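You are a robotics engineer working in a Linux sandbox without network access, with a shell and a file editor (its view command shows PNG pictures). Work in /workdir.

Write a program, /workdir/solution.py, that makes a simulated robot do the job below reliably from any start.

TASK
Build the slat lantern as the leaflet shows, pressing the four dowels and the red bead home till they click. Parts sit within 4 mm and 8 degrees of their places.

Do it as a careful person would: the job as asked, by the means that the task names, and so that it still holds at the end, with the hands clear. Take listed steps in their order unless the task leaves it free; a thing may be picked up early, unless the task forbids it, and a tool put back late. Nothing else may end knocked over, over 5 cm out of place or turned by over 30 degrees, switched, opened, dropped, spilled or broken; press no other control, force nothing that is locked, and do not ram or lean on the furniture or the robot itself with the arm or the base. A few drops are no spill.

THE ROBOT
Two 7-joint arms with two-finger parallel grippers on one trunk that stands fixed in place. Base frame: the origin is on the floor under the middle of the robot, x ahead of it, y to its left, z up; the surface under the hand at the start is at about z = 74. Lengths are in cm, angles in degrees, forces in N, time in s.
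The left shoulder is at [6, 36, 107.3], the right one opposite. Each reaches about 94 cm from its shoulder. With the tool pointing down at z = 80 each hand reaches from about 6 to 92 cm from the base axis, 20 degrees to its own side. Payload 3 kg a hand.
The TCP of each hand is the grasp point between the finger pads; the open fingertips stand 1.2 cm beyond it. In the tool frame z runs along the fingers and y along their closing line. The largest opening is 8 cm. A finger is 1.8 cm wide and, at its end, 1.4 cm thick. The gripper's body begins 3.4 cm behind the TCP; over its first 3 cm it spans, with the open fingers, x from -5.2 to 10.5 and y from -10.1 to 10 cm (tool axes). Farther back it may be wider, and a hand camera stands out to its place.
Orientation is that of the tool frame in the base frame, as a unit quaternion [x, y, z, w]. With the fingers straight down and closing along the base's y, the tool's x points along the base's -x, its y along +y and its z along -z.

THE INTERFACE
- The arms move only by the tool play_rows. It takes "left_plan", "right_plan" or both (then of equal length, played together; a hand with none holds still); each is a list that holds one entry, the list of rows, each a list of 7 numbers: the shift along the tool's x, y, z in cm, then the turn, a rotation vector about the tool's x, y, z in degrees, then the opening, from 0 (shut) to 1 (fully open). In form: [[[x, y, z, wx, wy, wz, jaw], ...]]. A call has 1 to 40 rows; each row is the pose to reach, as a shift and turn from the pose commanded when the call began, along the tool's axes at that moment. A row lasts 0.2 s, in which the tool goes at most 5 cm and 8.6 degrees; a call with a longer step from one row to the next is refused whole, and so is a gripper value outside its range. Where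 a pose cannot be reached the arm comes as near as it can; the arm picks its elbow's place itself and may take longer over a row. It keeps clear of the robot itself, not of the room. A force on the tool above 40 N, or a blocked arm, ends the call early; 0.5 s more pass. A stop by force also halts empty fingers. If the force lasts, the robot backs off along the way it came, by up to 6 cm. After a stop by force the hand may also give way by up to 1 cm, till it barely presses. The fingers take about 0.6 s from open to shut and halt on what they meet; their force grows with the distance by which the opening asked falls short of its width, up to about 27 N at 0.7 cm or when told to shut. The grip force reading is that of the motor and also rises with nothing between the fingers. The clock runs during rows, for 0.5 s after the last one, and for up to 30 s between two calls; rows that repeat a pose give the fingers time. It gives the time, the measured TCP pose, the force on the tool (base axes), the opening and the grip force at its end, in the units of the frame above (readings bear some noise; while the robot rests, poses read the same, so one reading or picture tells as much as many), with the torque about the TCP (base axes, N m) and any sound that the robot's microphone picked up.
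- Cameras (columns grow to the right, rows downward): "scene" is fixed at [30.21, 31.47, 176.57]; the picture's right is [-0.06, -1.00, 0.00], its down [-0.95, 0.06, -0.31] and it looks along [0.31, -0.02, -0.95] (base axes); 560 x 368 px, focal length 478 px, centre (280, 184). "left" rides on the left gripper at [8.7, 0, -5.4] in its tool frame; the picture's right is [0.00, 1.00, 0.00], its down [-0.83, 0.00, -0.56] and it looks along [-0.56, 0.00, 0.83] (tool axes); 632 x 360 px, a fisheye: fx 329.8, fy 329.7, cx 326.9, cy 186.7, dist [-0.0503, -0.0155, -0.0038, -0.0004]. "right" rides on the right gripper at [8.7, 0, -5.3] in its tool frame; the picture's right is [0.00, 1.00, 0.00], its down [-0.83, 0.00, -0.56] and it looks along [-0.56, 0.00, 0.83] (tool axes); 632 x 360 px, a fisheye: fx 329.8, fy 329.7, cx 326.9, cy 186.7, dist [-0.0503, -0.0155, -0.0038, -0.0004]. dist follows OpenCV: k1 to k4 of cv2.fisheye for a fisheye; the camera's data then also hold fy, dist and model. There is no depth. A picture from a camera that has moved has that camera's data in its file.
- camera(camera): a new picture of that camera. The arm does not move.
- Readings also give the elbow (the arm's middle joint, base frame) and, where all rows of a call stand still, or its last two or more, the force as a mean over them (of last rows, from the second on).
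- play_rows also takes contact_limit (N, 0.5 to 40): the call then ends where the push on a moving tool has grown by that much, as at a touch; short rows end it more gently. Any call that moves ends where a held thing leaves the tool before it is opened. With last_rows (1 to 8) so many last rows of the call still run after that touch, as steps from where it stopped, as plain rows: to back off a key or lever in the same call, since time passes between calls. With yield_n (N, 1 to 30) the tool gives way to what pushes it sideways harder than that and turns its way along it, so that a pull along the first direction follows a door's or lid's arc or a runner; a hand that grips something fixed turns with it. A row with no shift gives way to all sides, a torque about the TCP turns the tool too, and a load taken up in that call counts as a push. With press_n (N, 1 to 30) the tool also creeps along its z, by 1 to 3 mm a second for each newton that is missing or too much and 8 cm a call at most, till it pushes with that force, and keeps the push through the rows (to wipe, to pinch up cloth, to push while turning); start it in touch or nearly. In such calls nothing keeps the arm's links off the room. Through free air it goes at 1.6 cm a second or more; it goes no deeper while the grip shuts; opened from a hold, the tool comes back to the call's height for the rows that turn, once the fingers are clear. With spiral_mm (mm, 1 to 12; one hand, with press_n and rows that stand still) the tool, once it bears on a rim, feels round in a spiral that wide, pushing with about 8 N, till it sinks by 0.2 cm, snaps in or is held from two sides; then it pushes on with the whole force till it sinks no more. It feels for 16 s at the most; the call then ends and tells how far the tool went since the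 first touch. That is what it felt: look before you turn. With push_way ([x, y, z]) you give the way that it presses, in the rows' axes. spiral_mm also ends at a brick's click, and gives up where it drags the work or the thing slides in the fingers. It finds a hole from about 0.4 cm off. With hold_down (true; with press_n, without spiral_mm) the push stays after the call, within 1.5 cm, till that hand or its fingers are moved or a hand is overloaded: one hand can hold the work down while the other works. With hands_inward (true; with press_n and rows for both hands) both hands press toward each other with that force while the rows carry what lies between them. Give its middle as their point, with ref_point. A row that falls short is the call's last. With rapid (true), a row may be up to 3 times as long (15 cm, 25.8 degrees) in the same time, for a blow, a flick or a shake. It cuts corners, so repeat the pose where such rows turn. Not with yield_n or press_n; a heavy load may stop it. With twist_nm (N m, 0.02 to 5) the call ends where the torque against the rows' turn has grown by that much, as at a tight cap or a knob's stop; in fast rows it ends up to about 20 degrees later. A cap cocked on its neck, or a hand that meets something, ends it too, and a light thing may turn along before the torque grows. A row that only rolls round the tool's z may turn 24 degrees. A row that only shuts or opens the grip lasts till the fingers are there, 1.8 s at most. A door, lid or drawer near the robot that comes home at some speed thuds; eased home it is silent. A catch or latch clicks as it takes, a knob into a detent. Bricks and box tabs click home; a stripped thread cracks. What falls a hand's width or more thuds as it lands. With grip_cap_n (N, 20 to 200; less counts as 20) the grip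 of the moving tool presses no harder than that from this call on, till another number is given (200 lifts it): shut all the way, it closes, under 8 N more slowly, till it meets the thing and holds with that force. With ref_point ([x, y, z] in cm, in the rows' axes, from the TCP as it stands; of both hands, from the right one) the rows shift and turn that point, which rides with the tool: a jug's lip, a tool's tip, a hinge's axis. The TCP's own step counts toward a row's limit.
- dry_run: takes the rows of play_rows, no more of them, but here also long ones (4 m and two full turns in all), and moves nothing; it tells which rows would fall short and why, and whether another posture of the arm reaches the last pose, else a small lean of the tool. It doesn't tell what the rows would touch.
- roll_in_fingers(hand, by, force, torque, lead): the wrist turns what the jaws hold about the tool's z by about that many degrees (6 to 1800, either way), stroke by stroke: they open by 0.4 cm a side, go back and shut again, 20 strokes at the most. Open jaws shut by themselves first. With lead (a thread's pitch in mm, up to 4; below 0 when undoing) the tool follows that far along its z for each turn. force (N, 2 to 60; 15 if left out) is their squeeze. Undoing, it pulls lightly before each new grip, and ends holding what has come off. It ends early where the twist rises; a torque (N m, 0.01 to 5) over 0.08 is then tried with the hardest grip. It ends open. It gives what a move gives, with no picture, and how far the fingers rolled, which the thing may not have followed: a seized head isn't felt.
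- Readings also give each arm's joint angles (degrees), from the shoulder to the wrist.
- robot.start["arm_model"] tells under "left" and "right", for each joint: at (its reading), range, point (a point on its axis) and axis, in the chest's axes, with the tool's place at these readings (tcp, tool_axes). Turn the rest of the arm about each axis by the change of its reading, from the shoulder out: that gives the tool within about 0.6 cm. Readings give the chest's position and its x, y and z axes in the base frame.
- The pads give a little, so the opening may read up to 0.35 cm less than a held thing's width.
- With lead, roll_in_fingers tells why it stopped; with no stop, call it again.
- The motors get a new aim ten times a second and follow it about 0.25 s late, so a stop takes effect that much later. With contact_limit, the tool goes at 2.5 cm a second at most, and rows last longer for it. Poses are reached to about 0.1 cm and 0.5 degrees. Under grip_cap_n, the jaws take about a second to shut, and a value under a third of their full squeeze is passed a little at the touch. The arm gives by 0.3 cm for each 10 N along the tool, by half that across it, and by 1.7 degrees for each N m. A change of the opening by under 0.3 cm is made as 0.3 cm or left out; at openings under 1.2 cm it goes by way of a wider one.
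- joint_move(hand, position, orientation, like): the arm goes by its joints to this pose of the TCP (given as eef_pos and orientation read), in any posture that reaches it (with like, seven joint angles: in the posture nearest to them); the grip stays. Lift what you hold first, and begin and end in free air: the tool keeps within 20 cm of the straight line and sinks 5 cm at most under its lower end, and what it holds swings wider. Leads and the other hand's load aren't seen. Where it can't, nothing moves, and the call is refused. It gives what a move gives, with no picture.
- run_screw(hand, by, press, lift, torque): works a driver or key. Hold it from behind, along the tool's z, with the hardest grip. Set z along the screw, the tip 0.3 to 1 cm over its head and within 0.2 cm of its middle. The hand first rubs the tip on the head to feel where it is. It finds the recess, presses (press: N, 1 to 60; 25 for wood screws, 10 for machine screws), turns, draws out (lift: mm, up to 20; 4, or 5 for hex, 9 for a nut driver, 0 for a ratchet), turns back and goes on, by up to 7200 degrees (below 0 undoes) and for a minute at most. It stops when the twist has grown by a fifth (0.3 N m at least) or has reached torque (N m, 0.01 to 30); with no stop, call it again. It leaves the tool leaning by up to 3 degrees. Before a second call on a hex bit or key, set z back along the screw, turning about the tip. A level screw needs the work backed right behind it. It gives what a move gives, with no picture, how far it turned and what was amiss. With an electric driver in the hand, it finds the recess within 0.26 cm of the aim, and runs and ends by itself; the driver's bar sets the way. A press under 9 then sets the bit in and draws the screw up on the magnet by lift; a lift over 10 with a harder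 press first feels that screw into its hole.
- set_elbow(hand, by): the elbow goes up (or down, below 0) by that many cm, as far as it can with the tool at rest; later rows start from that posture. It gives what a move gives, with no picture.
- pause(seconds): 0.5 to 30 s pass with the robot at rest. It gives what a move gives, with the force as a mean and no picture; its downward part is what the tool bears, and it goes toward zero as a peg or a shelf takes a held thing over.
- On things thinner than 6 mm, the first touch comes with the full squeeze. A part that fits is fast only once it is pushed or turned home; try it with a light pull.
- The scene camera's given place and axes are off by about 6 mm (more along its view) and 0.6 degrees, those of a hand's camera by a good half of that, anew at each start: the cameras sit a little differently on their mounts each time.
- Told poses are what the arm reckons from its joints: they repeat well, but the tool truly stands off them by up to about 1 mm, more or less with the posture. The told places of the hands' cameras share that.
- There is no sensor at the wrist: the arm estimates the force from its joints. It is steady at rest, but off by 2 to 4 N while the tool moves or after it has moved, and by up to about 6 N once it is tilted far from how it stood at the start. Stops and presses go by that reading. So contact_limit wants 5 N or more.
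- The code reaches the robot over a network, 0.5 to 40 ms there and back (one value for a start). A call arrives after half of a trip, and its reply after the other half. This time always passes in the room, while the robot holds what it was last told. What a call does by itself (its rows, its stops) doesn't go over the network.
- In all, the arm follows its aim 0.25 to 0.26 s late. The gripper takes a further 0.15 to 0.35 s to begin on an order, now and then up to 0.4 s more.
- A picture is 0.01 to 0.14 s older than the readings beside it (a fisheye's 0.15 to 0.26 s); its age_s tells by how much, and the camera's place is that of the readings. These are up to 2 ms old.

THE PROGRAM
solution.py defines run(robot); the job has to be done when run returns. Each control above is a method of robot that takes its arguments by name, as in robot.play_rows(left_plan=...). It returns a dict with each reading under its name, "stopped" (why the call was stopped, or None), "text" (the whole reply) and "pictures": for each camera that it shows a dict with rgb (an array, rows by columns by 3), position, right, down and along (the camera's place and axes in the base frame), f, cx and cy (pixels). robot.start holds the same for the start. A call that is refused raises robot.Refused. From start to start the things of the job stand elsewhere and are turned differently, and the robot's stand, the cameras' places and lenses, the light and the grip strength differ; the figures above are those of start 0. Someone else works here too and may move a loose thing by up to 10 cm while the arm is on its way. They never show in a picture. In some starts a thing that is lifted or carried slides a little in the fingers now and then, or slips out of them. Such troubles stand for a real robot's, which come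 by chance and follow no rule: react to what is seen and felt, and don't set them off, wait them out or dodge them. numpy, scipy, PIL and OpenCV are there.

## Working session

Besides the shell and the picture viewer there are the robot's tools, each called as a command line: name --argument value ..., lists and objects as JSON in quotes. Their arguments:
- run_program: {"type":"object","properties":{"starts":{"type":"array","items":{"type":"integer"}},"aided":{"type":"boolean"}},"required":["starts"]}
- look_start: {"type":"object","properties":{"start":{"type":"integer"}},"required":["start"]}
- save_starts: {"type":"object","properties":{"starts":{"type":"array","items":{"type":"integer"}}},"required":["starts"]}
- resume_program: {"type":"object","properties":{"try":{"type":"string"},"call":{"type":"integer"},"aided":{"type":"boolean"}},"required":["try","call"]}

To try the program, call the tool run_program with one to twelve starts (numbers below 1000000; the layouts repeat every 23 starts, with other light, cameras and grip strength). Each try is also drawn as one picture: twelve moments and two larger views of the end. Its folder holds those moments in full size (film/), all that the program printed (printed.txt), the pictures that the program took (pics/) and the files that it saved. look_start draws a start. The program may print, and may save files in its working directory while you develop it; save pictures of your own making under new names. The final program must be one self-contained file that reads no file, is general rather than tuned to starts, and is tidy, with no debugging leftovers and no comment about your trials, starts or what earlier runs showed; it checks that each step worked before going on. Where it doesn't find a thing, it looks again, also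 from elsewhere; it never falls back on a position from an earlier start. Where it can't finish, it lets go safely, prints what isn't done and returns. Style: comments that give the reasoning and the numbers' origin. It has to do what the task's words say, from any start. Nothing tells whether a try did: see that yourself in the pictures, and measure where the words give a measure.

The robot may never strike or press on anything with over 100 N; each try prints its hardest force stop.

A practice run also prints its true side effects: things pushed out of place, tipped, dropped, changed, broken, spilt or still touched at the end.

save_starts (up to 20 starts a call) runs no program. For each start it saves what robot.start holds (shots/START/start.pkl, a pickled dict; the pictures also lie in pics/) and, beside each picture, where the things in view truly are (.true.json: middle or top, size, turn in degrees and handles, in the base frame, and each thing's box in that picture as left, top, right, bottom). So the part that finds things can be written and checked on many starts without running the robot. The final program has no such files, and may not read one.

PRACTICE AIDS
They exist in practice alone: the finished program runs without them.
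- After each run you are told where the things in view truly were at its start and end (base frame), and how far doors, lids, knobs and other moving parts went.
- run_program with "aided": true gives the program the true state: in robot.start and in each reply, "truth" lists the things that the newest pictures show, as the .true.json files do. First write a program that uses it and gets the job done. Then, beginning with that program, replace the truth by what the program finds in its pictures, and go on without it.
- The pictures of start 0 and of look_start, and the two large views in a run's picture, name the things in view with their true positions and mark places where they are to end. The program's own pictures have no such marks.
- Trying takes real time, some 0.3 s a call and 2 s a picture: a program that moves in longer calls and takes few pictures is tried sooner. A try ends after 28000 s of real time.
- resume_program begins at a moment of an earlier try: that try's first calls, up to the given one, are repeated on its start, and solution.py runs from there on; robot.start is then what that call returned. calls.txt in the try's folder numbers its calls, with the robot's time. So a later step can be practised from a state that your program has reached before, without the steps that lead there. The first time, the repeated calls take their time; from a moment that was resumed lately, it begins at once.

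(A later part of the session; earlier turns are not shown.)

```bash
cd /workdir && cat dev/parts/30_vision.py dev/parts/40_arms.py
```

```text
# ---------------------------------------------------------------------------------------------
# Pictures
# ---------------------------------------------------------------------------------------------
# Hue (degrees) and saturation of each material once the table has been balanced to grey. The
# ranges are wide enough for shaded sides and for highlights, where the red channel clips.
COLOURS = {"red": ((-20, 10), (0.42, 2)), "orange": ((12, 37), (0.59, 2)),
           "yellow": ((38, 70), (0.54, 2)), "green": ((105, 165), (0.28, 2)),
           "glass": ((90, 165), (0.17, 2)), "blue": ((205, 250), (0.24, 2)),
           "brown": ((7, 28), (0.22, 0.66)), "wood": ((25, 100), (0.13, 0.64)),
           "dull": ((-999, 999), (-1, 0.25))}


class Camera:
    """What is learnt about a hand's camera: its mount's error and its colour cast."""

    def __init__(self, grey=None):
        self.mount = np.zeros(6)  # a shift and a turn, in the camera's own axes
        self.grey = grey


def sample(image, pixels):
    """The image's values at pixels of any shape (..., 2); zero outside."""
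    flat = np.asarray(pixels, np.float32).reshape(-1, 2)
    padded = np.vstack([flat, np.zeros((-len(flat) % 512, 2), np.float32)]).reshape(-1, 512, 2)
    values = cv2.remap(image, padded, None, cv2.INTER_LINEAR).reshape(-1, *image.shape[2:])
    return values[:len(flat)].reshape(*np.shape(pixels)[:-1], *image.shape[2:])


class View:
    """A picture of a hand's fisheye camera. hands are the grippers, which may hide things."""

    def __init__(self, picture, camera, hands=()):
        self.camera, self.hands = camera, list(hands)
        self.rgb = cv2.GaussianBlur(picture["rgb"].astype(np.float32), (0, 0), 0.6)
        axes = np.array([picture["right"], picture["down"], picture["along"]], float).T
        self.told = Pose(picture["position"], Rotation.from_matrix(axes).as_matrix())
        self.focal = np.array([picture["f"], picture["fy"]])
        self.centre = np.array([picture["cx"], picture["cy"]])
        self.lens = np.array(picture["dist"], float)
        self.maps = {}
        if camera.grey is None:
            camera.grey = self.table_colour()

    @property
    def pose(self):
        mount = self.camera.mount
        return self.told @ Pose(mount[:3], from_vector(mount[3:]))

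    def detach(self):
        """Gives the view a camera of its own, whose mount may be fitted to this one picture."""
        self.told, self.camera = self.pose, Camera(self.camera.grey)
        return self

    def project(self, points):
        """The pixels of points, by OpenCV's fisheye model; far outside for those behind."""
        own = self.pose.inward(points)
        off = norm(own[..., :2]) + 1e-9
        angle = np.arctan2(off, own[..., 2])
        bent = np.where(angle < 1.3, angle * np.polyval([*self.lens[::-1], 1], angle ** 2), 9.0)
        return self.centre + self.focal * own[..., :2] * (bent / off)[..., None]

    def shows(self, points, things=(), border=3):
        """Which points lie in the picture (within the lens' bright circle) and are not hidden."""
        pixels, eye = self.project(points), self.pose.pos
        size = np.array(self.rgb.shape[1::-1])
        seen = ((pixels > border) & (pixels < size - 1 - border)).all(-1)
        seen &= norm((pixels - self.centre) / self.focal) < 0.93
        for thing in [*self.hands, *things]:
            if seen.any():
                seen[seen] = ~thing.hides(eye, points[seen])
        return seen

    def table_colour(self):
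        """The colour of the table, which fills most of a picture taken from high above it."""
        spots = np.mgrid[-14:15, -20:21, 0:1].reshape(3, -1).T.astype(float)
        ahead = self.told.rot[:, 2]
        spots += self.told.pos + ahead * (TABLE - self.told.pos[2]) / ahead[2]
        colours = sample(self.rgb, self.project(spots[self.shows(spots)]))
        bright = colours.max(1)
        colours = colours[(colours.min(1) > 0.64 * bright) & (bright < 250) & (bright > 60)]
        return np.median(colours / colours[:, 1:2], 0).astype(np.float32)

    def colour(self, name):
        """How well each pixel has a colour, from 0 to 1. White, black and the glass's tint go by contrast."""
        if "hsv" not in self.maps:
            self.maps["hsv"] = cv2.cvtColor(self.rgb / self.camera.grey / 255, cv2.COLOR_RGB2HSV)
        if name not in self.maps:
            hue, strength, value = cv2.split(self.maps["hsv"])
            if name == "white":
                self.maps[name] = 4 * np.log(self.rgb[..., 1:].mean(-1) + 10)
            elif name == "black":
                self.maps[name] = -np.log(self.rgb.mean(-1) + 10)
            elif name == "tint":
                self.maps[name] = 3.5 * np.log((self.rgb[..., 1] + 10) / (self.rgb[..., 0] + 10))
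            else:
                (h0, h1), (s0, s1) = COLOURS[name]
                hue = np.where(hue > 300, hue - 360, hue)
                self.maps[name] = (np.clip(np.minimum(hue - h0, h1 - hue) / 4 + 0.5, 0, 1)
                                   * np.clip(np.minimum(strength - s0, s1 - strength) / 0.08 + 0.5, 0, 1)
                                   * np.clip(value / 0.04 - 0.5, 0, 1)).astype(np.float32)
        return self.maps[name]


# ---------------------------------------------------------------------------------------------
# Fitting a model to the edges in pictures
# ---------------------------------------------------------------------------------------------
def outline(solid, pose, view, spacing=5.0):
    """Points on a solid's outline, in its own frame, and the outline's outward normals in the picture."""
    eye = pose.inward(view.pose.pos)
    rays = unit(solid.corners - eye)
    ahead = unit(rays.mean(0))
    across = unit(cross(ahead, np.eye(3)[np.argmin(np.abs(ahead))]))
    flat = rays @ np.array([across, cross(ahead, across)]).T / np.maximum(rays @ ahead, 0.02)[:, None]
    ring = solid.corners[cv2.convexHull((flat * 1000).astype(np.float32), returnPoints=False)[:, 0]]
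    ring = np.vstack([ring, ring[:1]])
    rays = unit(ring - eye)
    run = np.r_[0, np.cumsum(norm(np.diff(rays, axis=0)))] * view.focal[0]
    count = int(np.clip(run[-1] / spacing, 40, 160))
    marks = (np.arange(count) + 0.5) * run[-1] / count
    points, before, after = (np.stack([np.interp(marks + d, run, ring[:, i]) for i in range(3)], 1)
                             for d in (0, -1.5, 1.5))
    here, back, forth = (view.project(pose.outward(p)) for p in (points, before, after))
    along = unit(forth - back)
    normals = np.stack([along[:, 1], -along[:, 0]], 1)
    inward = view.project(pose.outward(points + 0.01 * ((solid.low + solid.high) / 2 - points))) - here
    normals *= -np.sign((normals * inward).sum(1))[:, None]
    straight = (unit(forth - here) * unit(here - back)).sum(1) > 0.9  # corners are blurred away
    return points[straight], normals[straight]


class Edges:
    """Where a thing's outline is found in one view, within reach (cm) of where it is expected."""

    def __init__(self, thing, view, reach, others=()):
        self.thing, self.view = thing, view
        solids = [s for s in thing.solids if s.colour]
        if thing.kind == "light":  # while it is upright, only its top stands out from the table
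            solids = solids[-1:] if thing.pose.tilt < 20 else solids[:1]
        found = [self.search(s, reach, others) for s in solids]
        self.expected = sum(f[0] for f in found)
        self.points, self.normals, self.pixels = (np.vstack([f[i] for f in found]) for i in (1, 2, 3))

    def search(self, solid, reach, others):
        view, pose = self.view, self.thing.pose
        points, normals = outline(solid, pose, view)
        own = [s for s in self.thing.solids if s is not solid and s.low[2] >= solid.high[2] - 1e-6]
        hiding = [t for t in others if t is not self.thing and (self.thing.kind, t.kind) != ("hole", "base")]
        seen = view.shows(pose.outward(points), hiding + ([Thing("rest", pose, own)] if own else []))
        points, normals = points[seen], normals[seen]
        if len(points) == 0:
            return 0, points, normals, normals
        places = pose.outward(points)
        pixels = view.project(places)
        span = np.clip(reach * view.focal[0] / norm(places - view.pose.pos), 2.0, 40.0)
        steps = np.arange(-np.ceil(span.max()) - 4, np.ceil(span.max()) + 4.1, 0.5)
        lines = pixels[:, None] + steps[:, None] * normals[:, None]
        # First the step from the thing's colour to another one, the nearest of equal ones.
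        step = np.r_[np.ones(5), np.zeros(3), -np.ones(5)] / 5
        fall = ndimage.correlate1d(sample(view.colour(solid.colour), lines), step, axis=1, mode="nearest")
        fall *= fall >= ndimage.maximum_filter1d(fall, 7, axis=1)
        near = np.abs(steps) / span[:, None]
        best = np.argmax(np.where(near <= 1, np.minimum(fall, 1) * (1 - 0.35 * near), -1), 1)
        rows = np.arange(len(points))
        good = fall[rows, best] > 0.35
        # Then, to a fraction of a pixel, the steepest change of the picture itself next to it.
        side = np.stack([normals[:, 1], -normals[:, 0]], 1)[:, None]
        rgb = sum(sample(view.rgb, lines + k * side) for k in (-1, 0, 1))
        slope = norm(ndimage.gaussian_filter1d(rgb, 1.3, axis=1, order=1))
        peak = np.argmax(np.where(np.abs(steps - steps[best][:, None]) <= 2.0, slope, -1), 1)
        a, b, c = (slope[rows, peak + k] for k in (-1, 0, 1))
        good &= (b >= a) & (b >= c)
        offset = steps[peak] + 0.25 * np.clip((a - c) / np.minimum(a - 2 * b + c, -1e-6), -1, 1)
        pixels = pixels + offset[:, None] * normals
        return len(points), points[good], normals[good], pixels[good]

    def errors(self):
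        """How far, in pixels, the model's outline lies outside the edges found."""
        model = self.view.project(self.thing.pose.outward(self.points))
        return ((model - self.pixels) * self.normals).sum(1)


# How far a pose may be off, for its shifts and its turns about the thing's own axes (0: fixed).
ON_TABLE = (3, 3, 0, 0, 0, 30)
ASKEW = (0.3, 0.3, 0.3, 4, 4, 4)
MOUNT = (0.3, 0.3, 0.5, 0.35, 0.35, 0.35)  # the given errors of a camera's mount


def adjust(edges, freedom, cameras=(), start=None):
    """Moves things (and cameras' mounts) so that the models' outlines lie on the edges.

    freedom gives for each thing how far it may be off the pose in start. Edges count as good to
    half a pixel, and those far off count little.
    """
    things = list(freedom)
    start = start or {t: t.pose for t in things}
    scales = np.array([freedom[t] for t in things] + [MOUNT] * len(cameras), float).reshape(-1, 6)
    free = scales > 0
    now = np.zeros(scales.shape)
    for i, thing in enumerate(things):
        pivot = Pose(thing.centre)
        change = (start[thing] @ pivot).inverse() @ thing.pose @ pivot
        now[i] = np.r_[change.pos, to_vector(change.rot)]
    for i, camera in enumerate(cameras):
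        now[len(things) + i] = camera.mount

    def errors(x):
        now[free] = x * scales[free]
        for thing, row in zip(things, now):
            thing.pose = (start[thing] @ Pose(thing.centre + row[:3], from_vector(row[3:]))
                          @ Pose(-thing.centre))
        for camera, row in zip(cameras, now[len(things):]):
            camera.mount = row.copy()
        return np.concatenate([e.errors() for e in edges]) / 0.5

    x = now[free] / scales[free]
    for _ in range(3):  # Gauss-Newton steps, each with its weights found by iteration
        off, step = errors(x), np.zeros(len(x))
        slopes = np.array([errors(x + d) - off for d in 0.001 * np.eye(len(x))]) / 0.001
        for _ in range(12):
            # Edges count fully up to the typical error, so that a model that is far off is drawn in.
            left = off + step @ slopes
            soft = max(1.5, np.percentile(np.abs(left), 60)) if len(left) else 1.5
            weighted = slopes / (1 + (left / soft) ** 2)
            step = np.linalg.solve(weighted @ slopes.T + np.eye(len(x)), -weighted @ off - x)
        x = x + step
        if np.abs(step @ slopes).max(initial=0) < 1:
            break
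    errors(x)


FOUND = 0.45  # a true fit gives an agreement of 0.7 and more


def enough(thing):
    """The agreement from which a thing counts as found. The glass's edges are faint, and much of a
    dowel is seen against other wood."""
    return 0.3 if thing.kind in ("shade", "dowel") else FOUND


def agreement(edges):
    """The share of the expected outline that was found within 1.5 pixels (or 0.6 mm, close up)."""
    hits = 0
    for e in edges:
        near = e.view.focal[0] * 0.06 / norm(e.thing.pose.outward(e.points) - e.view.pose.pos)
        hits += (np.abs(e.errors()) < np.maximum(near, 1.5)).sum()
    return hits / max(sum(e.expected for e in edges), 12)


def fit(thing, views, freedom, others=(), reaches=(0.8, 0.4, 0.2), riders=(), cameras=()):
    """Fits a thing, with what rides on it, to views, searching ever closer; gives the agreement."""
    def edges(reach):
        return [Edges(t, view, reach, others) for t in (thing, *riders) for view in views]

    start = {thing: thing.pose}
    for reach in reaches:
        found = edges(reach)
        if sum(len(e.points) for e in found) < 8:
            return 0.0
        adjust(found, {thing: freedom}, cameras, start)
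    return agreement(edges(0.2))
# ---------------------------------------------------------------------------------------------
# The arms
# ---------------------------------------------------------------------------------------------
# From the arm's model: the wrist joint lies 20.7 behind the TCP and 8.8 off the tool's axis, on
# the shoulder's side. Upper arm and forearm span 71.9 when straight; at 71 the elbow still bends
# by 18 degrees.
WRIST_BACK, WRIST_OFF = 20.7, 8.8
UPPER_ARM, FOREARM, STRETCH = 32.66, 39.28, 71.0
# The last joint goes from -209 to 119. Near its ends the arm swings its elbow out, toward the wall.
ROLL_MIDDLE, ROLL_PLAY = -45.0, 150.0
LEAST_STEEP = np.cos(np.radians(50))  # leaning farther, the wrist nears the end of its bend and flips
# With the third joint near 90 degrees and the upper arm upright, the elbow flips out to the side.
TWIST_EASY, TWIST_MOST = 25.0, 50.0
ROW_TURN = 7.5  # of the 8.6 degrees that a row may turn


class Linkage:
    """An arm's joints, from its given model, in order to tell beforehand where its elbow will go."""

    def __init__(self, start, side):
        model = start["arm_model"][side]
        chest = Pose(start["chest position"], np.array(start["chest axes"]).T)
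        self.zero, self.limits = np.array(model["at"]), np.array(model["range"])
        self.points, self.axes = chest.outward(model["point"]), unit(np.array(model["axis"]) @ chest.rot.T)
        self.tool = chest @ Pose(model["tcp"], np.array(model["tool_axes"]).T)

    def chain(self, joints):
        """The tool's pose, and a point and the direction of each joint's axis."""
        link, points, axes = Pose(), [], []
        for point, axis, angle in zip(self.points, self.axes, joints - self.zero):
            points.append(link.outward(point))
            axes.append(link.rot @ axis)
            rot = from_vector(axis * angle)
            link = link @ Pose(point - rot @ point, rot)
        return link @ self.tool, np.array(points), np.array(axes)

    def rates(self, joints):
        """The tool's pose, and how it shifts and turns for a degree of each joint."""
        pose, points, axes = self.chain(joints)
        return pose, np.vstack([np.radians(cross(axes, pose.pos - points)).T, axes.T])

    def follow(self, joints, pose):
        """The joints after a step to a pose near by.

        The robot takes the least change of the joints that gets it there, so that its elbow swings
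        out by up to 10 cm as the hand turns; this tells the elbow's place to about 0.3 cm.
        """
        now, rates = self.rates(joints)
        return joints + np.linalg.pinv(rates) @ np.r_[pose.pos - now.pos, to_vector(pose.rot @ now.rot.T)]

    def swings(self, joints, sense):
        """Postures, 8 degrees apart, as the elbow swings one way round while the tool stays put."""
        pose, rates = self.rates(joints)
        last = sense * np.linalg.svd(rates)[2][-1]
        for _ in range(12):
            idle = np.linalg.svd(self.rates(joints)[1])[2][-1]
            last = idle * np.sign(idle @ last)
            joints = self.follow(self.follow(joints + 8 * last, pose), pose)
            yield joints

    def leeway(self, joints):
        """How far all joints are from the ends of their ranges."""
        return np.minimum(joints - self.limits[:, 0], self.limits[:, 1] - joints).min()


class Arm:
    """One arm: its readings, its shape and its moves.

    load is what it holds, in the tool frame, and source is that thing as it stood before.
    """

    def __init__(self, robot, side):
        self.robot, self.side = robot, side
        self.sign = 1 if side == "left" else -1
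        self.shoulder = np.array([6.0, 36.0 * self.sign, 107.3])
        # Its rest is out of the other hand's way and, on the left, clear of the wall and the door.
        self.rest = tool([52, 34 if side == "left" else -42, TABLE + 29])
        self.camera, self.jaw, self.clicked = Camera(), 1.0, False
        self.load = self.source = None
        # The wrist's housing stands out by 12.5 toward the other arm and by 5.8 on the outer side.
        # The forearm joins it on the inner side and fills out toward the elbow.
        inner, outer = -12.5 * self.sign, 5.8 * self.sign
        self.wrist_shape = Thing("wrist", Pose(), [post(5.4, *sorted((inner, outer)))])
        self.forearm_shape = Thing("forearm", Pose(), [
            Box([-5.5, min(inner, edge), start], [5.5, max(inner, edge), end])
            for edge, start, end in ((0, 3, 11), (outer / 2, 11, 17), (outer, 17, 28))])
        # The elbow's housing stands out by 13 on the outer side; it is given 2.5 to spare.
        self.elbow_shape = Thing("elbow", Pose(), [post(7, *sorted((0, 15.5 * self.sign)))])
        self.linkage = Linkage(robot.start, side)
        self.note(robot.start)

    def note(self, reply):
        def reading(name):
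            return np.array(reply[f"{self.side}_{name}"], float)

        self.pose = Pose(reading("eef_pos"), Rotation.from_quat(reading("orientation")).as_matrix())
        self.width, self.force = float(reading("width")), reading("wrist_force")
        self.joints = reading("joint angles")
        self.elbow = reading("elbow")  # DEV
        self.clicked |= bool(re.search(r"heard:.*(snap|click)", reply["text"]))
        self.text = reply["text"]  # DEV

    # --- geometry ---
    def roll(self, pose):
        """The last joint's angle at a pose, from the middle of its range."""
        return wrap(self.sign * heading(pose.inward(self.shoulder)) - ROLL_MIDDLE)

    def spare(self, pose):
        """How much farther the arm could stretch than it has to."""
        x, y, z = pose.inward(self.shoulder)
        return STRETCH - np.hypot(np.hypot(x, y) - WRIST_OFF, z + WRIST_BACK)

    def reaches(self, pose):
        return self.spare(pose) >= 0 and abs(self.roll(pose)) <= ROLL_PLAY and -pose.rot[2, 2] > LEAST_STEEP

    def plain_posture(self, pose):
        """The joints at a pose, for an arm that comes there straight from the posture that it began in."""
        joints = self.linkage.zero
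        for step in self.line(self.linkage.tool, pose, 4):
            joints = self.linkage.follow(joints, step)
        return joints

    def can_lean(self, pose, space):
        """Whether the joints allow a pose, with the wrist neither flipped over nor turned into something.
        That is in doubt only where the tool leans far."""
        if angle_between(pose.rot[:, 2], -UP) < 38:
            return True
        joints = self.plain_posture(pose)
        return (self.linkage.leeway(joints) > 9 and abs(joints[2]) < TWIST_MOST and abs(joints[4]) < 100
                and not space.touched(self.limbs(pose, joints)[0], 0))

    def drawn_in(self, pose):
        """The pose, shifted toward the shoulder as far as it takes to reach it."""
        while self.spare(pose) < 0:
            pose = pose.shifted(0.5 * unit((self.shoulder - pose.pos) * [1, 1, 0]))
        return pose

    def usual_posture(self, pose):
        """Wrist and elbow at a pose, with the elbow up, and turned inward if the hand is far out."""
        toward = self.shoulder - [0, 15 * self.sign * (pose.pos[1] * self.sign > 40), 0]
        wrist = frame(pose.outward([0, 0, -WRIST_BACK]), pose.rot[:, 2], toward - pose.pos).outward([WRIST_OFF, 0, 0])
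        span = norm(self.shoulder - wrist)
        rise = np.arccos(min((FOREARM ** 2 + span ** 2 - UPPER_ARM ** 2) / (2 * FOREARM * span), 1))
        return wrist, frame(wrist, toward - wrist, UP).outward(FOREARM * np.array([np.sin(rise), 0, np.cos(rise)]))

    def limbs(self, pose, joints=None):
        """Wrist and forearm at a pose; where the joints are known, the elbow as well."""
        if joints is None:
            (wrist, elbow), known = self.usual_posture(pose), []
        else:
            _, points, axes = self.linkage.chain(joints)
            wrist, elbow = points[5], points[3]
            hinge = axes[3] * np.sign(self.linkage.axes[3, 1])
            known = [self.elbow_shape.at(frame(elbow, hinge, UP))]
        across = cross(pose.rot[:, 2], wrist - pose.pos)
        return [self.wrist_shape.at(frame(wrist, across, pose.rot[:, 2])),
                self.forearm_shape.at(frame(wrist, elbow - wrist, cross(across, elbow - wrist))), *known]

    def body(self):
        """The whole arm as it stands."""
        return [self.finger_pair(fat=0.3), HAND.at(self.pose), *self.limbs(self.pose, self.joints)]

    def resting_body(self):
        return [HAND.at(self.rest), *self.limbs(self.rest)]

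    def finger_pair(self, pose=None, width=None, fat=0.0):
        width = self.width if width is None else width
        return fingers(round(width, 1), fat).at(pose or self.pose)

    def carried(self, pose=None):
        return self.load.at((pose or self.pose) @ self.load.pose)

    def line(self, start, goal, pace):
        """Poses from start to goal, pace apart, with half steps at both ends.

        The turn about the vertical goes the way round that the last joint allows.
        """
        leans = [swing(-UP, p.rot[:, 2]) for p in (start, goal)]
        yaws = []
        for pose, lean in zip((start, goal), leans):
            middle = heading(pose.pos - self.shoulder) + self.sign * ROLL_MIDDLE
            yaws.append(middle + wrap(heading((from_vector(-lean) @ pose.rot @ DOWN)[:, 0]) - middle))
        turned = abs(yaws[1] - yaws[0]) + norm(leans[1] - leans[0])
        count = int(np.ceil(max(norm(goal.pos - start.pos) / pace, turned / ROW_TURN, 1)))
        shares = [*((np.arange(count) + 0.5) / count), 1.0]
        return [Pose(start.pos + s * (goal.pos - start.pos),
                     from_vector(leans[0] + s * (leans[1] - leans[0]))
                     @ turn("z", yaws[0] + s * (yaws[1] - yaws[0])) @ DOWN) for s in shares]

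    # --- moves ---
    def play(self, poses, **options):
        """Goes through poses; gives the reason of a stop, or None.

        Rows are reckoned from the measured pose: in free air it is the commanded one, and after a
        stop or a press it is all that is known.
        """
        while poses:
            back, rows = self.pose.inverse(), []
            for pose in poses[:40]:
                step = back @ pose
                rows.append([*map(float, step.pos), *map(float, to_vector(step.rot)), self.jaw])
                if norm(rows[-1][3:6]) > 165:  # a rotation vector flips over at 180 degrees
                    break
            poses = poses[len(rows):]
            try:
                reply = self.robot.play_rows(**{self.side + "_plan": [rows]}, **options)
            except self.robot.Refused as refusal:
                raise Trouble(f"a move of the {self.side} hand was refused ({refusal})") from None
            self.note(reply)
            if reply["stopped"]:
                return reply["stopped"]
        return None

    def move(self, *goals, pace=3.5, settle=0, **options):
        """Goes along straight lines; settle is a number of rows to stand still for at the end."""
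        poses = [self.pose]
        for goal in goals:
            poses += self.line(poses[-1], goal, pace)
        return self.play(poses[1:] + poses[-1:] * settle, **options)

    def leap(self, pose, joints):
        """Goes by the joints to a pose and a posture; gives the reason of a failure, or None."""
        try:
            reply = self.robot.joint_move(
                hand=self.side, position=pose.pos.tolist(), like=joints.tolist(),
                orientation=Rotation.from_matrix(pose.rot).as_quat().tolist())
        except self.robot.Refused as refusal:
            return str(refusal)
        self.note(reply)
        trace("posture", self.joints, self.joints - joints, self.elbow)  # DEV
        return reply["stopped"] or ("it took another posture" if abs(self.joints - joints).max() > 6 else None)

    def set_fingers(self, width, **options):
        """Opens to a width; 0 shuts them."""
        self.jaw = float(np.clip(width / 8, 0, 1))
        self.play([self.pose] * 3, **options)

    def picture(self):
        return self.robot.camera(camera=self.side)["pictures"][self.side]
```

```bash
cd /workdir && cat dev/parts/50_finding.py
```

```text
# ---------------------------------------------------------------------------------------------
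# Finding things
# ---------------------------------------------------------------------------------------------
def find_leaflet(views):
    """The middle of the leaflet's foot: where its border is brightest against its surroundings."""
    def border(inset):
        half, up = LEAFLET_WIDE / 2 - inset, np.linspace(2, 14, 9)
        sides = [np.stack([0 * up, 0 * up + y, up], 1) for y in (-half, half)]
        foot = [[0, y, inset] for y in np.linspace(-19, 19, 18)]
        return leaflet(Pose()).pose.outward(np.vstack([*sides, foot]))

    def contrast(feet, inset):
        total, count = 0, 0
        for view in views:
            inner, outer = (feet[:, None] + border(d) for d in (inset, -inset))
            seen = (view.shows(inner.reshape(-1, 3)) & view.shows(outer.reshape(-1, 3))).reshape(len(feet), -1)
            white = view.colour("white")
            rise = sample(white, view.project(inner)) - sample(white, view.project(outer))
            total, count = total + (np.clip(rise, -1, 1) * seen).sum(1), count + seen.sum(1)
        return total / np.maximum(count, 24)

    # The first search covers all places from which the parts in front of it could be reached.
    best = np.array([82.0, 16.0, TABLE])
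    for long, wide, step in ((14, 24, 0.7), (1, 1, 0.1)):
        feet = best + np.mgrid[-long:long:step, -wide:wide:step, 0:1].reshape(3, -1).T
        scores = contrast(feet, max(step, 0.3))
        best = feet[np.argmax(scores)]
    return Pose(best) if scores.max() > 0.3 else None


def find_room(views):
    """The room, from the leaflet and from the two edges of the table that lie near it."""
    foot = find_leaflet(views)
    if foot is None:
        return None

    def edge(lines, across):
        """The line along which the brightness steps most steadily, away from coloured things."""
        steps = 0
        for view in views:
            sides = [view.project(lines + d * np.array(across)) for d in (-0.25, 0.25, -0.9, 0.9)]
            white = [sample(view.colour("white"), side) for side in sides]
            step = white[0] - white[1] - (white[2] - white[3]) * 0.25 / 0.9  # less a shadow's even slope
            step *= np.min([sample(view.colour("dull"), side) for side in sides], 0)
            step *= view.shows(lines.reshape(-1, 3), [leaflet(foot)], 8).reshape(step.shape)
            steps = steps + np.abs(np.clip(step, -0.1, 0.1).mean(1)) + np.abs(np.median(step, 1))
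        return lines[np.argmax(steps), 0]

    side = foot.outward(np.mgrid[-26:16:0.5, 28:44:0.1, 0:1].transpose(2, 1, 3, 0)[:, :, 0])
    front = foot.outward(np.mgrid[-38:-25:0.1, -15:25:0.5, 0:1].transpose(1, 2, 3, 0)[:, :, 0])
    return Room(standing(edge(front, [1, 0, 0])[0], edge(side, [0, 1, 0])[1]), foot)


# How each kind is sought from above: its colour, the height at which it is cut, and the length
# and width of that cut (no width: a disc). Of the shade, which is clear, only the rim is sure to show.
LOOKS = {"base": ("brown", BASE_HIGH, BASE_SIDE, BASE_SIDE),
         "roof": ("wood", ROOF_HIGH, ROOF_SIDE, ROOF_SIDE),
         "rack": ("wood", RACK_HIGH, RACK_LONG, RACK_WIDE),
         "shade": ("glass", SHADE_HIGH, 2 * SHADE_RADIUS, None),
         **{c + " slat": (c, SLAT_HIGH, SLAT_LONG, SLAT_WIDE) for c in LAYERS},
         "tea light": ("white", LIGHT_HIGH, 2 * LIGHT_RADIUS, None),
         "bead": ("red", SLAT_HIGH, 2 * BEAD_RADIUS, None)}
CELL, VOXEL = 1 / 3, 0.4


def stencil(long, wide, yaw, hollow):
    """A filter that gives the mean within a shape less the mean over a band around it."""
    half = int((np.hypot(long, wide or 0) / 2 + 1.5) / CELL)
    points = np.mgrid[-half:half + 1, -half:half + 1, 0:1].transpose(1, 2, 3, 0)[:, :, 0] * CELL
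    shape = block(long, wide, 99) if wide else post(long / 2, 0, 99)
    out = shape.distance(points @ turn("z", yaw) + 50 * UP)
    inside, band = np.clip(0.5 - out / CELL, 0, 1), (out > 0.35) & (out < 1.2)
    inside *= (out > -0.35) | (not hollow)
    return (inside / inside.sum() - band / band.sum()).astype(np.float32)


class Overview:
    """The table as seen from above, put together from several views."""

    def __init__(self, views, room):
        self.views, self.room, self.cuts = views, room, {}
        cells = np.mgrid[-3:TABLE_DEEP + 2:CELL, -OWN_WIDE - 3:3:CELL, 0:1]
        self.grid = room.corner.outward(cells.transpose(1, 2, 3, 0)[:, :, 0])

    def sheet(self, colour, height):
        """The colour's map on a level plane; near and steep views count most."""
        if height not in self.cuts:
            points, cut = self.grid.reshape(-1, 3) + height * UP, []
            for view in self.views:
                ray = view.pose.pos - points
                weight = view.shows(points, [self.room.leaflet]) * (ray[:, 2] / norm(ray) ** 2) ** 2
                cut.append((view.project(points), weight))
            self.cuts[height] = cut
        total = sum(weight * sample(view.colour(colour), pixels)
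                    for view, (pixels, weight) in zip(self.views, self.cuts[height]))
        weights = sum(weight for _, weight in self.cuts[height])
        sheet = np.where(weights > 0, total / (weights + 1e-12), np.median(total / (weights + 1e-12)))
        return sheet.reshape(self.grid.shape[:2]).astype(np.float32)

    def guesses(self, name, known, rise=0.0):
        """Likely poses of a kind of thing that stands at some rise, the best first, away from known things."""
        colour, height, long, wide = LOOKS[name]
        sheet = self.sheet(colour, rise + height)
        yaws = np.arange(0, 90 if wide == long else 180, 5) if wide else [0]
        scores = np.array([cv2.filter2D(sheet, -1, stencil(long, wide, yaw, name == "shade"))
                           for yaw in yaws])
        score = scores.max(0) * self.room.on_table(self.grid, 0.3)
        for thing in known:
            score[thing.distance(self.grid + 0.2 * UP) < 0.5] = 0
        for _ in range(6):
            cell = np.unravel_index(np.argmax(score), score.shape)
            if score[cell] < 0.22:
                return
            guess = Thing(name, standing(*self.grid[cell][:2], yaws[np.argmax(scores[:, cell[0], cell[1]])]))
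            yield guess.at(guess.pose.lifted(rise))
            score[guess.distance(self.grid + 0.2 * UP) < 0.8] = 0


def best_views(thing, views, others, count=5):
    """The nearest views that show much of a thing."""
    def shown(view):
        return view.shows(thing.skin()[::7], [t for t in others if t is not thing]).mean() > 0.45

    return sorted(filter(shown, views), key=lambda v: norm(v.pose.pos - thing.middle))[:count]


def freedom_of(thing):
    """How a thing can be out of place: one that rests on the table can only shift and turn on it."""
    if not thing.rests:
        return ASKEW
    upward = np.abs(thing.pose.rot[2]).round()
    return np.r_[3 * (1 - upward), 30 * upward * [1, 1, not thing.is_round]]


def share_of(colour, points, views, others=()):
    """How much of what the views show of some points has a colour."""
    seen = np.array([view.shows(points, others) for view in views])
    values = np.array([sample(view.colour(colour), view.project(points)) for view in views])
    return (values * seen).sum() / max(seen.sum(), 1)


def has_flame(light, views):
    """Tells the tea light from other bright spots, and its top from its foot."""
    body = Thing(light.name, light.pose, light.solids[:1])
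    return share_of("dull", light.pose.outward(np.outer((2.1, 2.4, 2.7), UP)), views, [body]) < 0.5


def is_wood(dowel, views, others):
    """Where a dowel is, nearly all of its axis shows wood; where there is none, half of it at the most."""
    return share_of("wood", dowel.pose.outward(np.outer(np.arange(0.3, DOWEL_LONG, 0.4), UP)), views, others) > 0.88


def hole_evidence(slat, views, others):
    """Tells a slat's top from its side, which is nearly as wide: above 0 if the holes are seen where
    they should be, below 0 if they aren't. A hole is darker than the paint by 0.6 and more."""
    darker = []
    for view, x, top in itertools.product(views, (-HOLE, HOLE), (0, 1)):
        spots = slat.pose.outward([[x + aside, 0, top * SLAT_HIGH] for aside in (0, -0.9, 0.9)])
        facing = (2 * top - 1) * slat.pose.rot[:, 2] @ unit(view.pose.pos - spots[0])
        if facing > 0.4 and view.shows(spots, others).all():
            black = sample(view.colour("black"), view.project(spots))
            darker.append(black[0] - black[1:].mean())
    return np.clip(np.median(darker) - 0.3, -0.3, 0.3) if darker else 0.0


def find(names, views, room, known=(), count=5):
    """Seeks one thing for each of the names and fits it to count views; gives those found."""
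    overview, found = Overview(views, room), []
    for name in (n for n in LOOKS if n in names):
        wanted = names.count(name)
        for guess in overview.guesses(name, [*known, *found]):
            others = [*known, *found, room.leaflet]
            seen_in = best_views(guess, views, others, count)
            if not seen_in or fit(guess, seen_in, freedom_of(guess), others, (1.0, 0.5, 0.3)) < enough(guess):
                continue
            if any(t.distance(guess.middle) < 0.3 for t in [*known, *found]):
                continue
            if name == "tea light" and not has_flame(guess, seen_in):
                continue
            found.append(guess)
            wanted -= 1
            if not wanted:
                break
    return found


def carve(colour, views, room, known):
    """Points in space that have a colour from all sides and belong to no known thing, each with the
    number of views that show it against another colour."""
    cells = np.mgrid[0:TABLE_DEEP:VOXEL, -OWN_WIDE:2:VOXEL, VOXEL:DOWEL_TOP + 3:VOXEL]
    points = room.corner.outward(cells.reshape(3, -1).T)
    coloured = np.array([sample(view.colour(colour), view.project(points)) > 0.5 for view in views])
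    kept = np.flatnonzero(coloured.sum(0) >= 2)
    kept = kept[np.all([t.distance(points[kept]) > 0.3 for t in [*known, *room.furniture[1:]]], 0)]
    alike = [room.leaflet, *(t for t in known if any(s.colour == colour for s in t.solids))]
    points, (hits, misses) = points[kept], np.zeros((2, len(kept)))
    for view, has_colour in zip(views, coloured[:, kept]):
        eye, seen = view.pose.pos, view.shows(points, [t for t in known if t.kind != "shade"])
        behind = np.any([t.hides(eye, eye + 4 * (points - eye), 0) for t in alike], 0)
        hits, misses = hits + (seen & has_colour & ~behind), misses + (seen & ~has_colour)
    weights = hits - 3 * misses
    best = np.argsort(-weights, kind="stable")[:min((weights >= 1).sum(), 1500)]
    return points[best], weights[best]


def clouds(points, weights, half, radius):
    """The points within a capsule, for the few places where it holds the most weight."""
    chance = np.random.default_rng(0)
    for _ in range(5):
        if len(points) < 8:
            return
        a, b = points[chance.choice(len(points), (2, 3000), p=weights / weights.sum())]
        offsets, axes = points - (a + b)[:, None] / 2, unit(b - a)[:, None]
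        inside = norm(offsets - axes * np.clip((offsets * axes).sum(-1, keepdims=True), -half, half)) < radius
        inside = inside[np.argmax(inside @ weights)]
        if inside.sum() >= 8:
            yield points[inside]
        points, weights = points[~inside], weights[~inside]


def settled(thing):
    """The thing at rest on the table, if it is nearly so."""
    if thing.kind in REVERSIBLE and thing.pose.tilt > 90:
        thing = thing.turned(OVER)
    if thing.is_round and thing.pose.tilt > 8:
        thing = thing.turned(turn("z", heading(thing.pose.rot[2]) - 90))  # its y axis upward
    rot = thing.pose.rot
    axis = np.argmax(np.abs(rot[2]))
    lean = swing(rot[:, axis] * np.sign(rot[2, axis]), UP)
    laid = thing.laid(thing.middle, from_vector(lean) @ rot)
    moved = laid.pose.outward(thing.bounds) - thing.pose.outward(thing.bounds)
    return laid if np.abs(moved[:, 2]).max() < 0.45 else thing


# The half length and the radius of a capsule that holds a part.
CAPSULES = {"slat": (4.8, 1.3), "dowel": (4.8, 0.5), "roof": (0, 8), "bead": (0, 1.4), "shade": (0, 4.4)}


def poses_for(name, views, room, known):
    """Rough poses of a part that may have fallen: from its colour in space, or by heights if it has none."""
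    part = Thing(name, Pose())
    lying = [turn("z", yaw) @ ON_SIDE for yaw in range(0, 180, 30)]
    if part.kind in ("light", "shade", "roof"):
        overview = Overview(views, room)
        for rise in (0, SLAT_HIGH, BASE_HIGH):
            yield from (guess.pose for guess in overview.guesses(name, [], rise))
    if part.kind == "light":  # on its rim, or overturned and propped up by its flame
        spots = [guess.pose.pos + UP * 1.3 for guess in overview.guesses(name, known, 0.6)][:3]
        for spot, tilt, yaw in itertools.product(spots, (90, 138), range(0, 360, 60)):
            yield Pose(spot, turn("z", yaw) @ turn("x", tilt)) @ Pose(-UP * LIGHT_HIGH / 2)
    if part.kind not in CAPSULES:
        return
    colour = "wood" if part.kind == "dowel" else LOOKS[name][0]
    for cloud in clouds(*carve(colour, views, room, known), *CAPSULES[part.kind]):
        longest, _, thinnest = np.linalg.svd(cloud - cloud.mean(0), full_matrices=False)[2]
        along = frame(UP, longest, UP + 0.01).rot
        rots = {"slat": [along @ turn("z", roll) @ ON_END for roll in (0, 30, 60, 90, 135)],
                "dowel": [along],
                "roof": [frame(UP, thinnest * np.sign(thinnest[2]), longest).rot @ turn("z", yaw)
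                         for yaw in (0, 30, 60)],
                "bead": [UPRIGHT, *lying], "shade": lying}
        yield from (Pose(cloud.mean(0), rot) @ Pose(-part.centre) for rot in rots[part.kind])


def find_anyhow(name, views, room, known):
    """Seeks a part that may lie in any way, also on top of others; gives it, or None."""
    def fitted(thing, freedom, reaches):
        others = [*known, room.leaflet]
        return fit(thing, best_views(thing, views, others), freedom, others, reaches)

    def is_possible(thing):
        """It has to be borne by something, and to be clear of all but what it may hang on or stand in."""
        gaps = {t: t.distance(thing.skin()).min() for t in [*known, room.table]}
        sunk = any(gap < -0.35 and t.kind not in ("dowel", "shade") for t, gap in gaps.items())
        twin = any(t.name == name and t.distance(thing.middle) < 0 for t in known)
        if min(gaps.values()) > 0.4 or sunk or twin:
            return False
        if thing.kind == "dowel":
            return is_wood(thing, views, known)
        return thing.kind != "light" or has_flame(thing, best_views(thing, views, known))

    def likelihood(thing):
        """Where it fits as well, a thing is rather taken to stand as it should."""
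        score = fitted(thing, freedom_of(thing), (0.3,)) + 0.04 * thing.stands + 0.03 * thing.rests
        if thing.kind == "slat":
            score += 0.4 * hole_evidence(thing, best_views(thing, views, known), known)
        return score

    guesses = [Thing(name, pose) for pose in poses_for(name, views, room, known)]
    found = find([name], views, room, known) + [
        settled(g) for g in guesses if fitted(g, (1.5, 1.5, 1.5, 20, 20, 20), (1.2, 0.8, 0.5, 0.3)) > enough(g)]
    scored = [(score, t) for score, t in zip(map(likelihood, found), found) if score > enough(t) and is_possible(t)]
    trace("anyhow", name, [(round(float(s), 2), t.middle, round(t.pose.tilt), bool(t.rests)) for s, t in scored])  # DEV
    return max(scored, key=lambda pair: pair[0])[1] if scored else None


def is_mark(name):
    """Things with long, sharp edges serve as marks for the calibration."""
    return name.split()[-1] in ("base", "roof", "rack", "slat")


def calibrate(views, things):
    """Fits the cameras' mounts, together with the marks, to views from several sides."""
    marks = [t for t in things if is_mark(t.name)]
    cameras = list({id(v.camera): v.camera for v in views}.values())
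    for reach in (0.8, 0.4, 0.25):
        edges = [Edges(t, v, reach, things) for t in marks for v in views
                 if norm(t.middle - v.pose.pos) < 50]
        adjust(edges, {t: ON_TABLE for t in marks}, cameras)


def along_grain(base, views, others):
    """The base's pose with its x axis along the grain, where the brightness varies least."""
    spots = np.mgrid[-5.6:5.7:0.4, -5.6:5.7:0.4, 0:1].transpose(1, 2, 3, 0)[:, :, 0]
    bare = (norm(spots) > RING_RADIUS + 0.7) & (np.abs(np.abs(spots[..., :2]) - HOLE).max(-1) > 0.9)
    points, streaks = base.pose.outward(spots + UP * BASE_HIGH), np.zeros(2)
    for view in best_views(base, views, others, 3):
        seen = bare & view.shows(points.reshape(-1, 3), [t for t in others if t is not base]).reshape(bare.shape)
        white = np.where(seen, sample(view.colour("white"), view.project(points)), np.nan)
        streaks += [np.nanmedian(np.abs(w[4:] - 2 * w[2:-2] + w[:-4])) for w in (white, white.T)]
    return base.pose @ Pose(rot=turn("z", 90 * np.argmin(streaks)))
```

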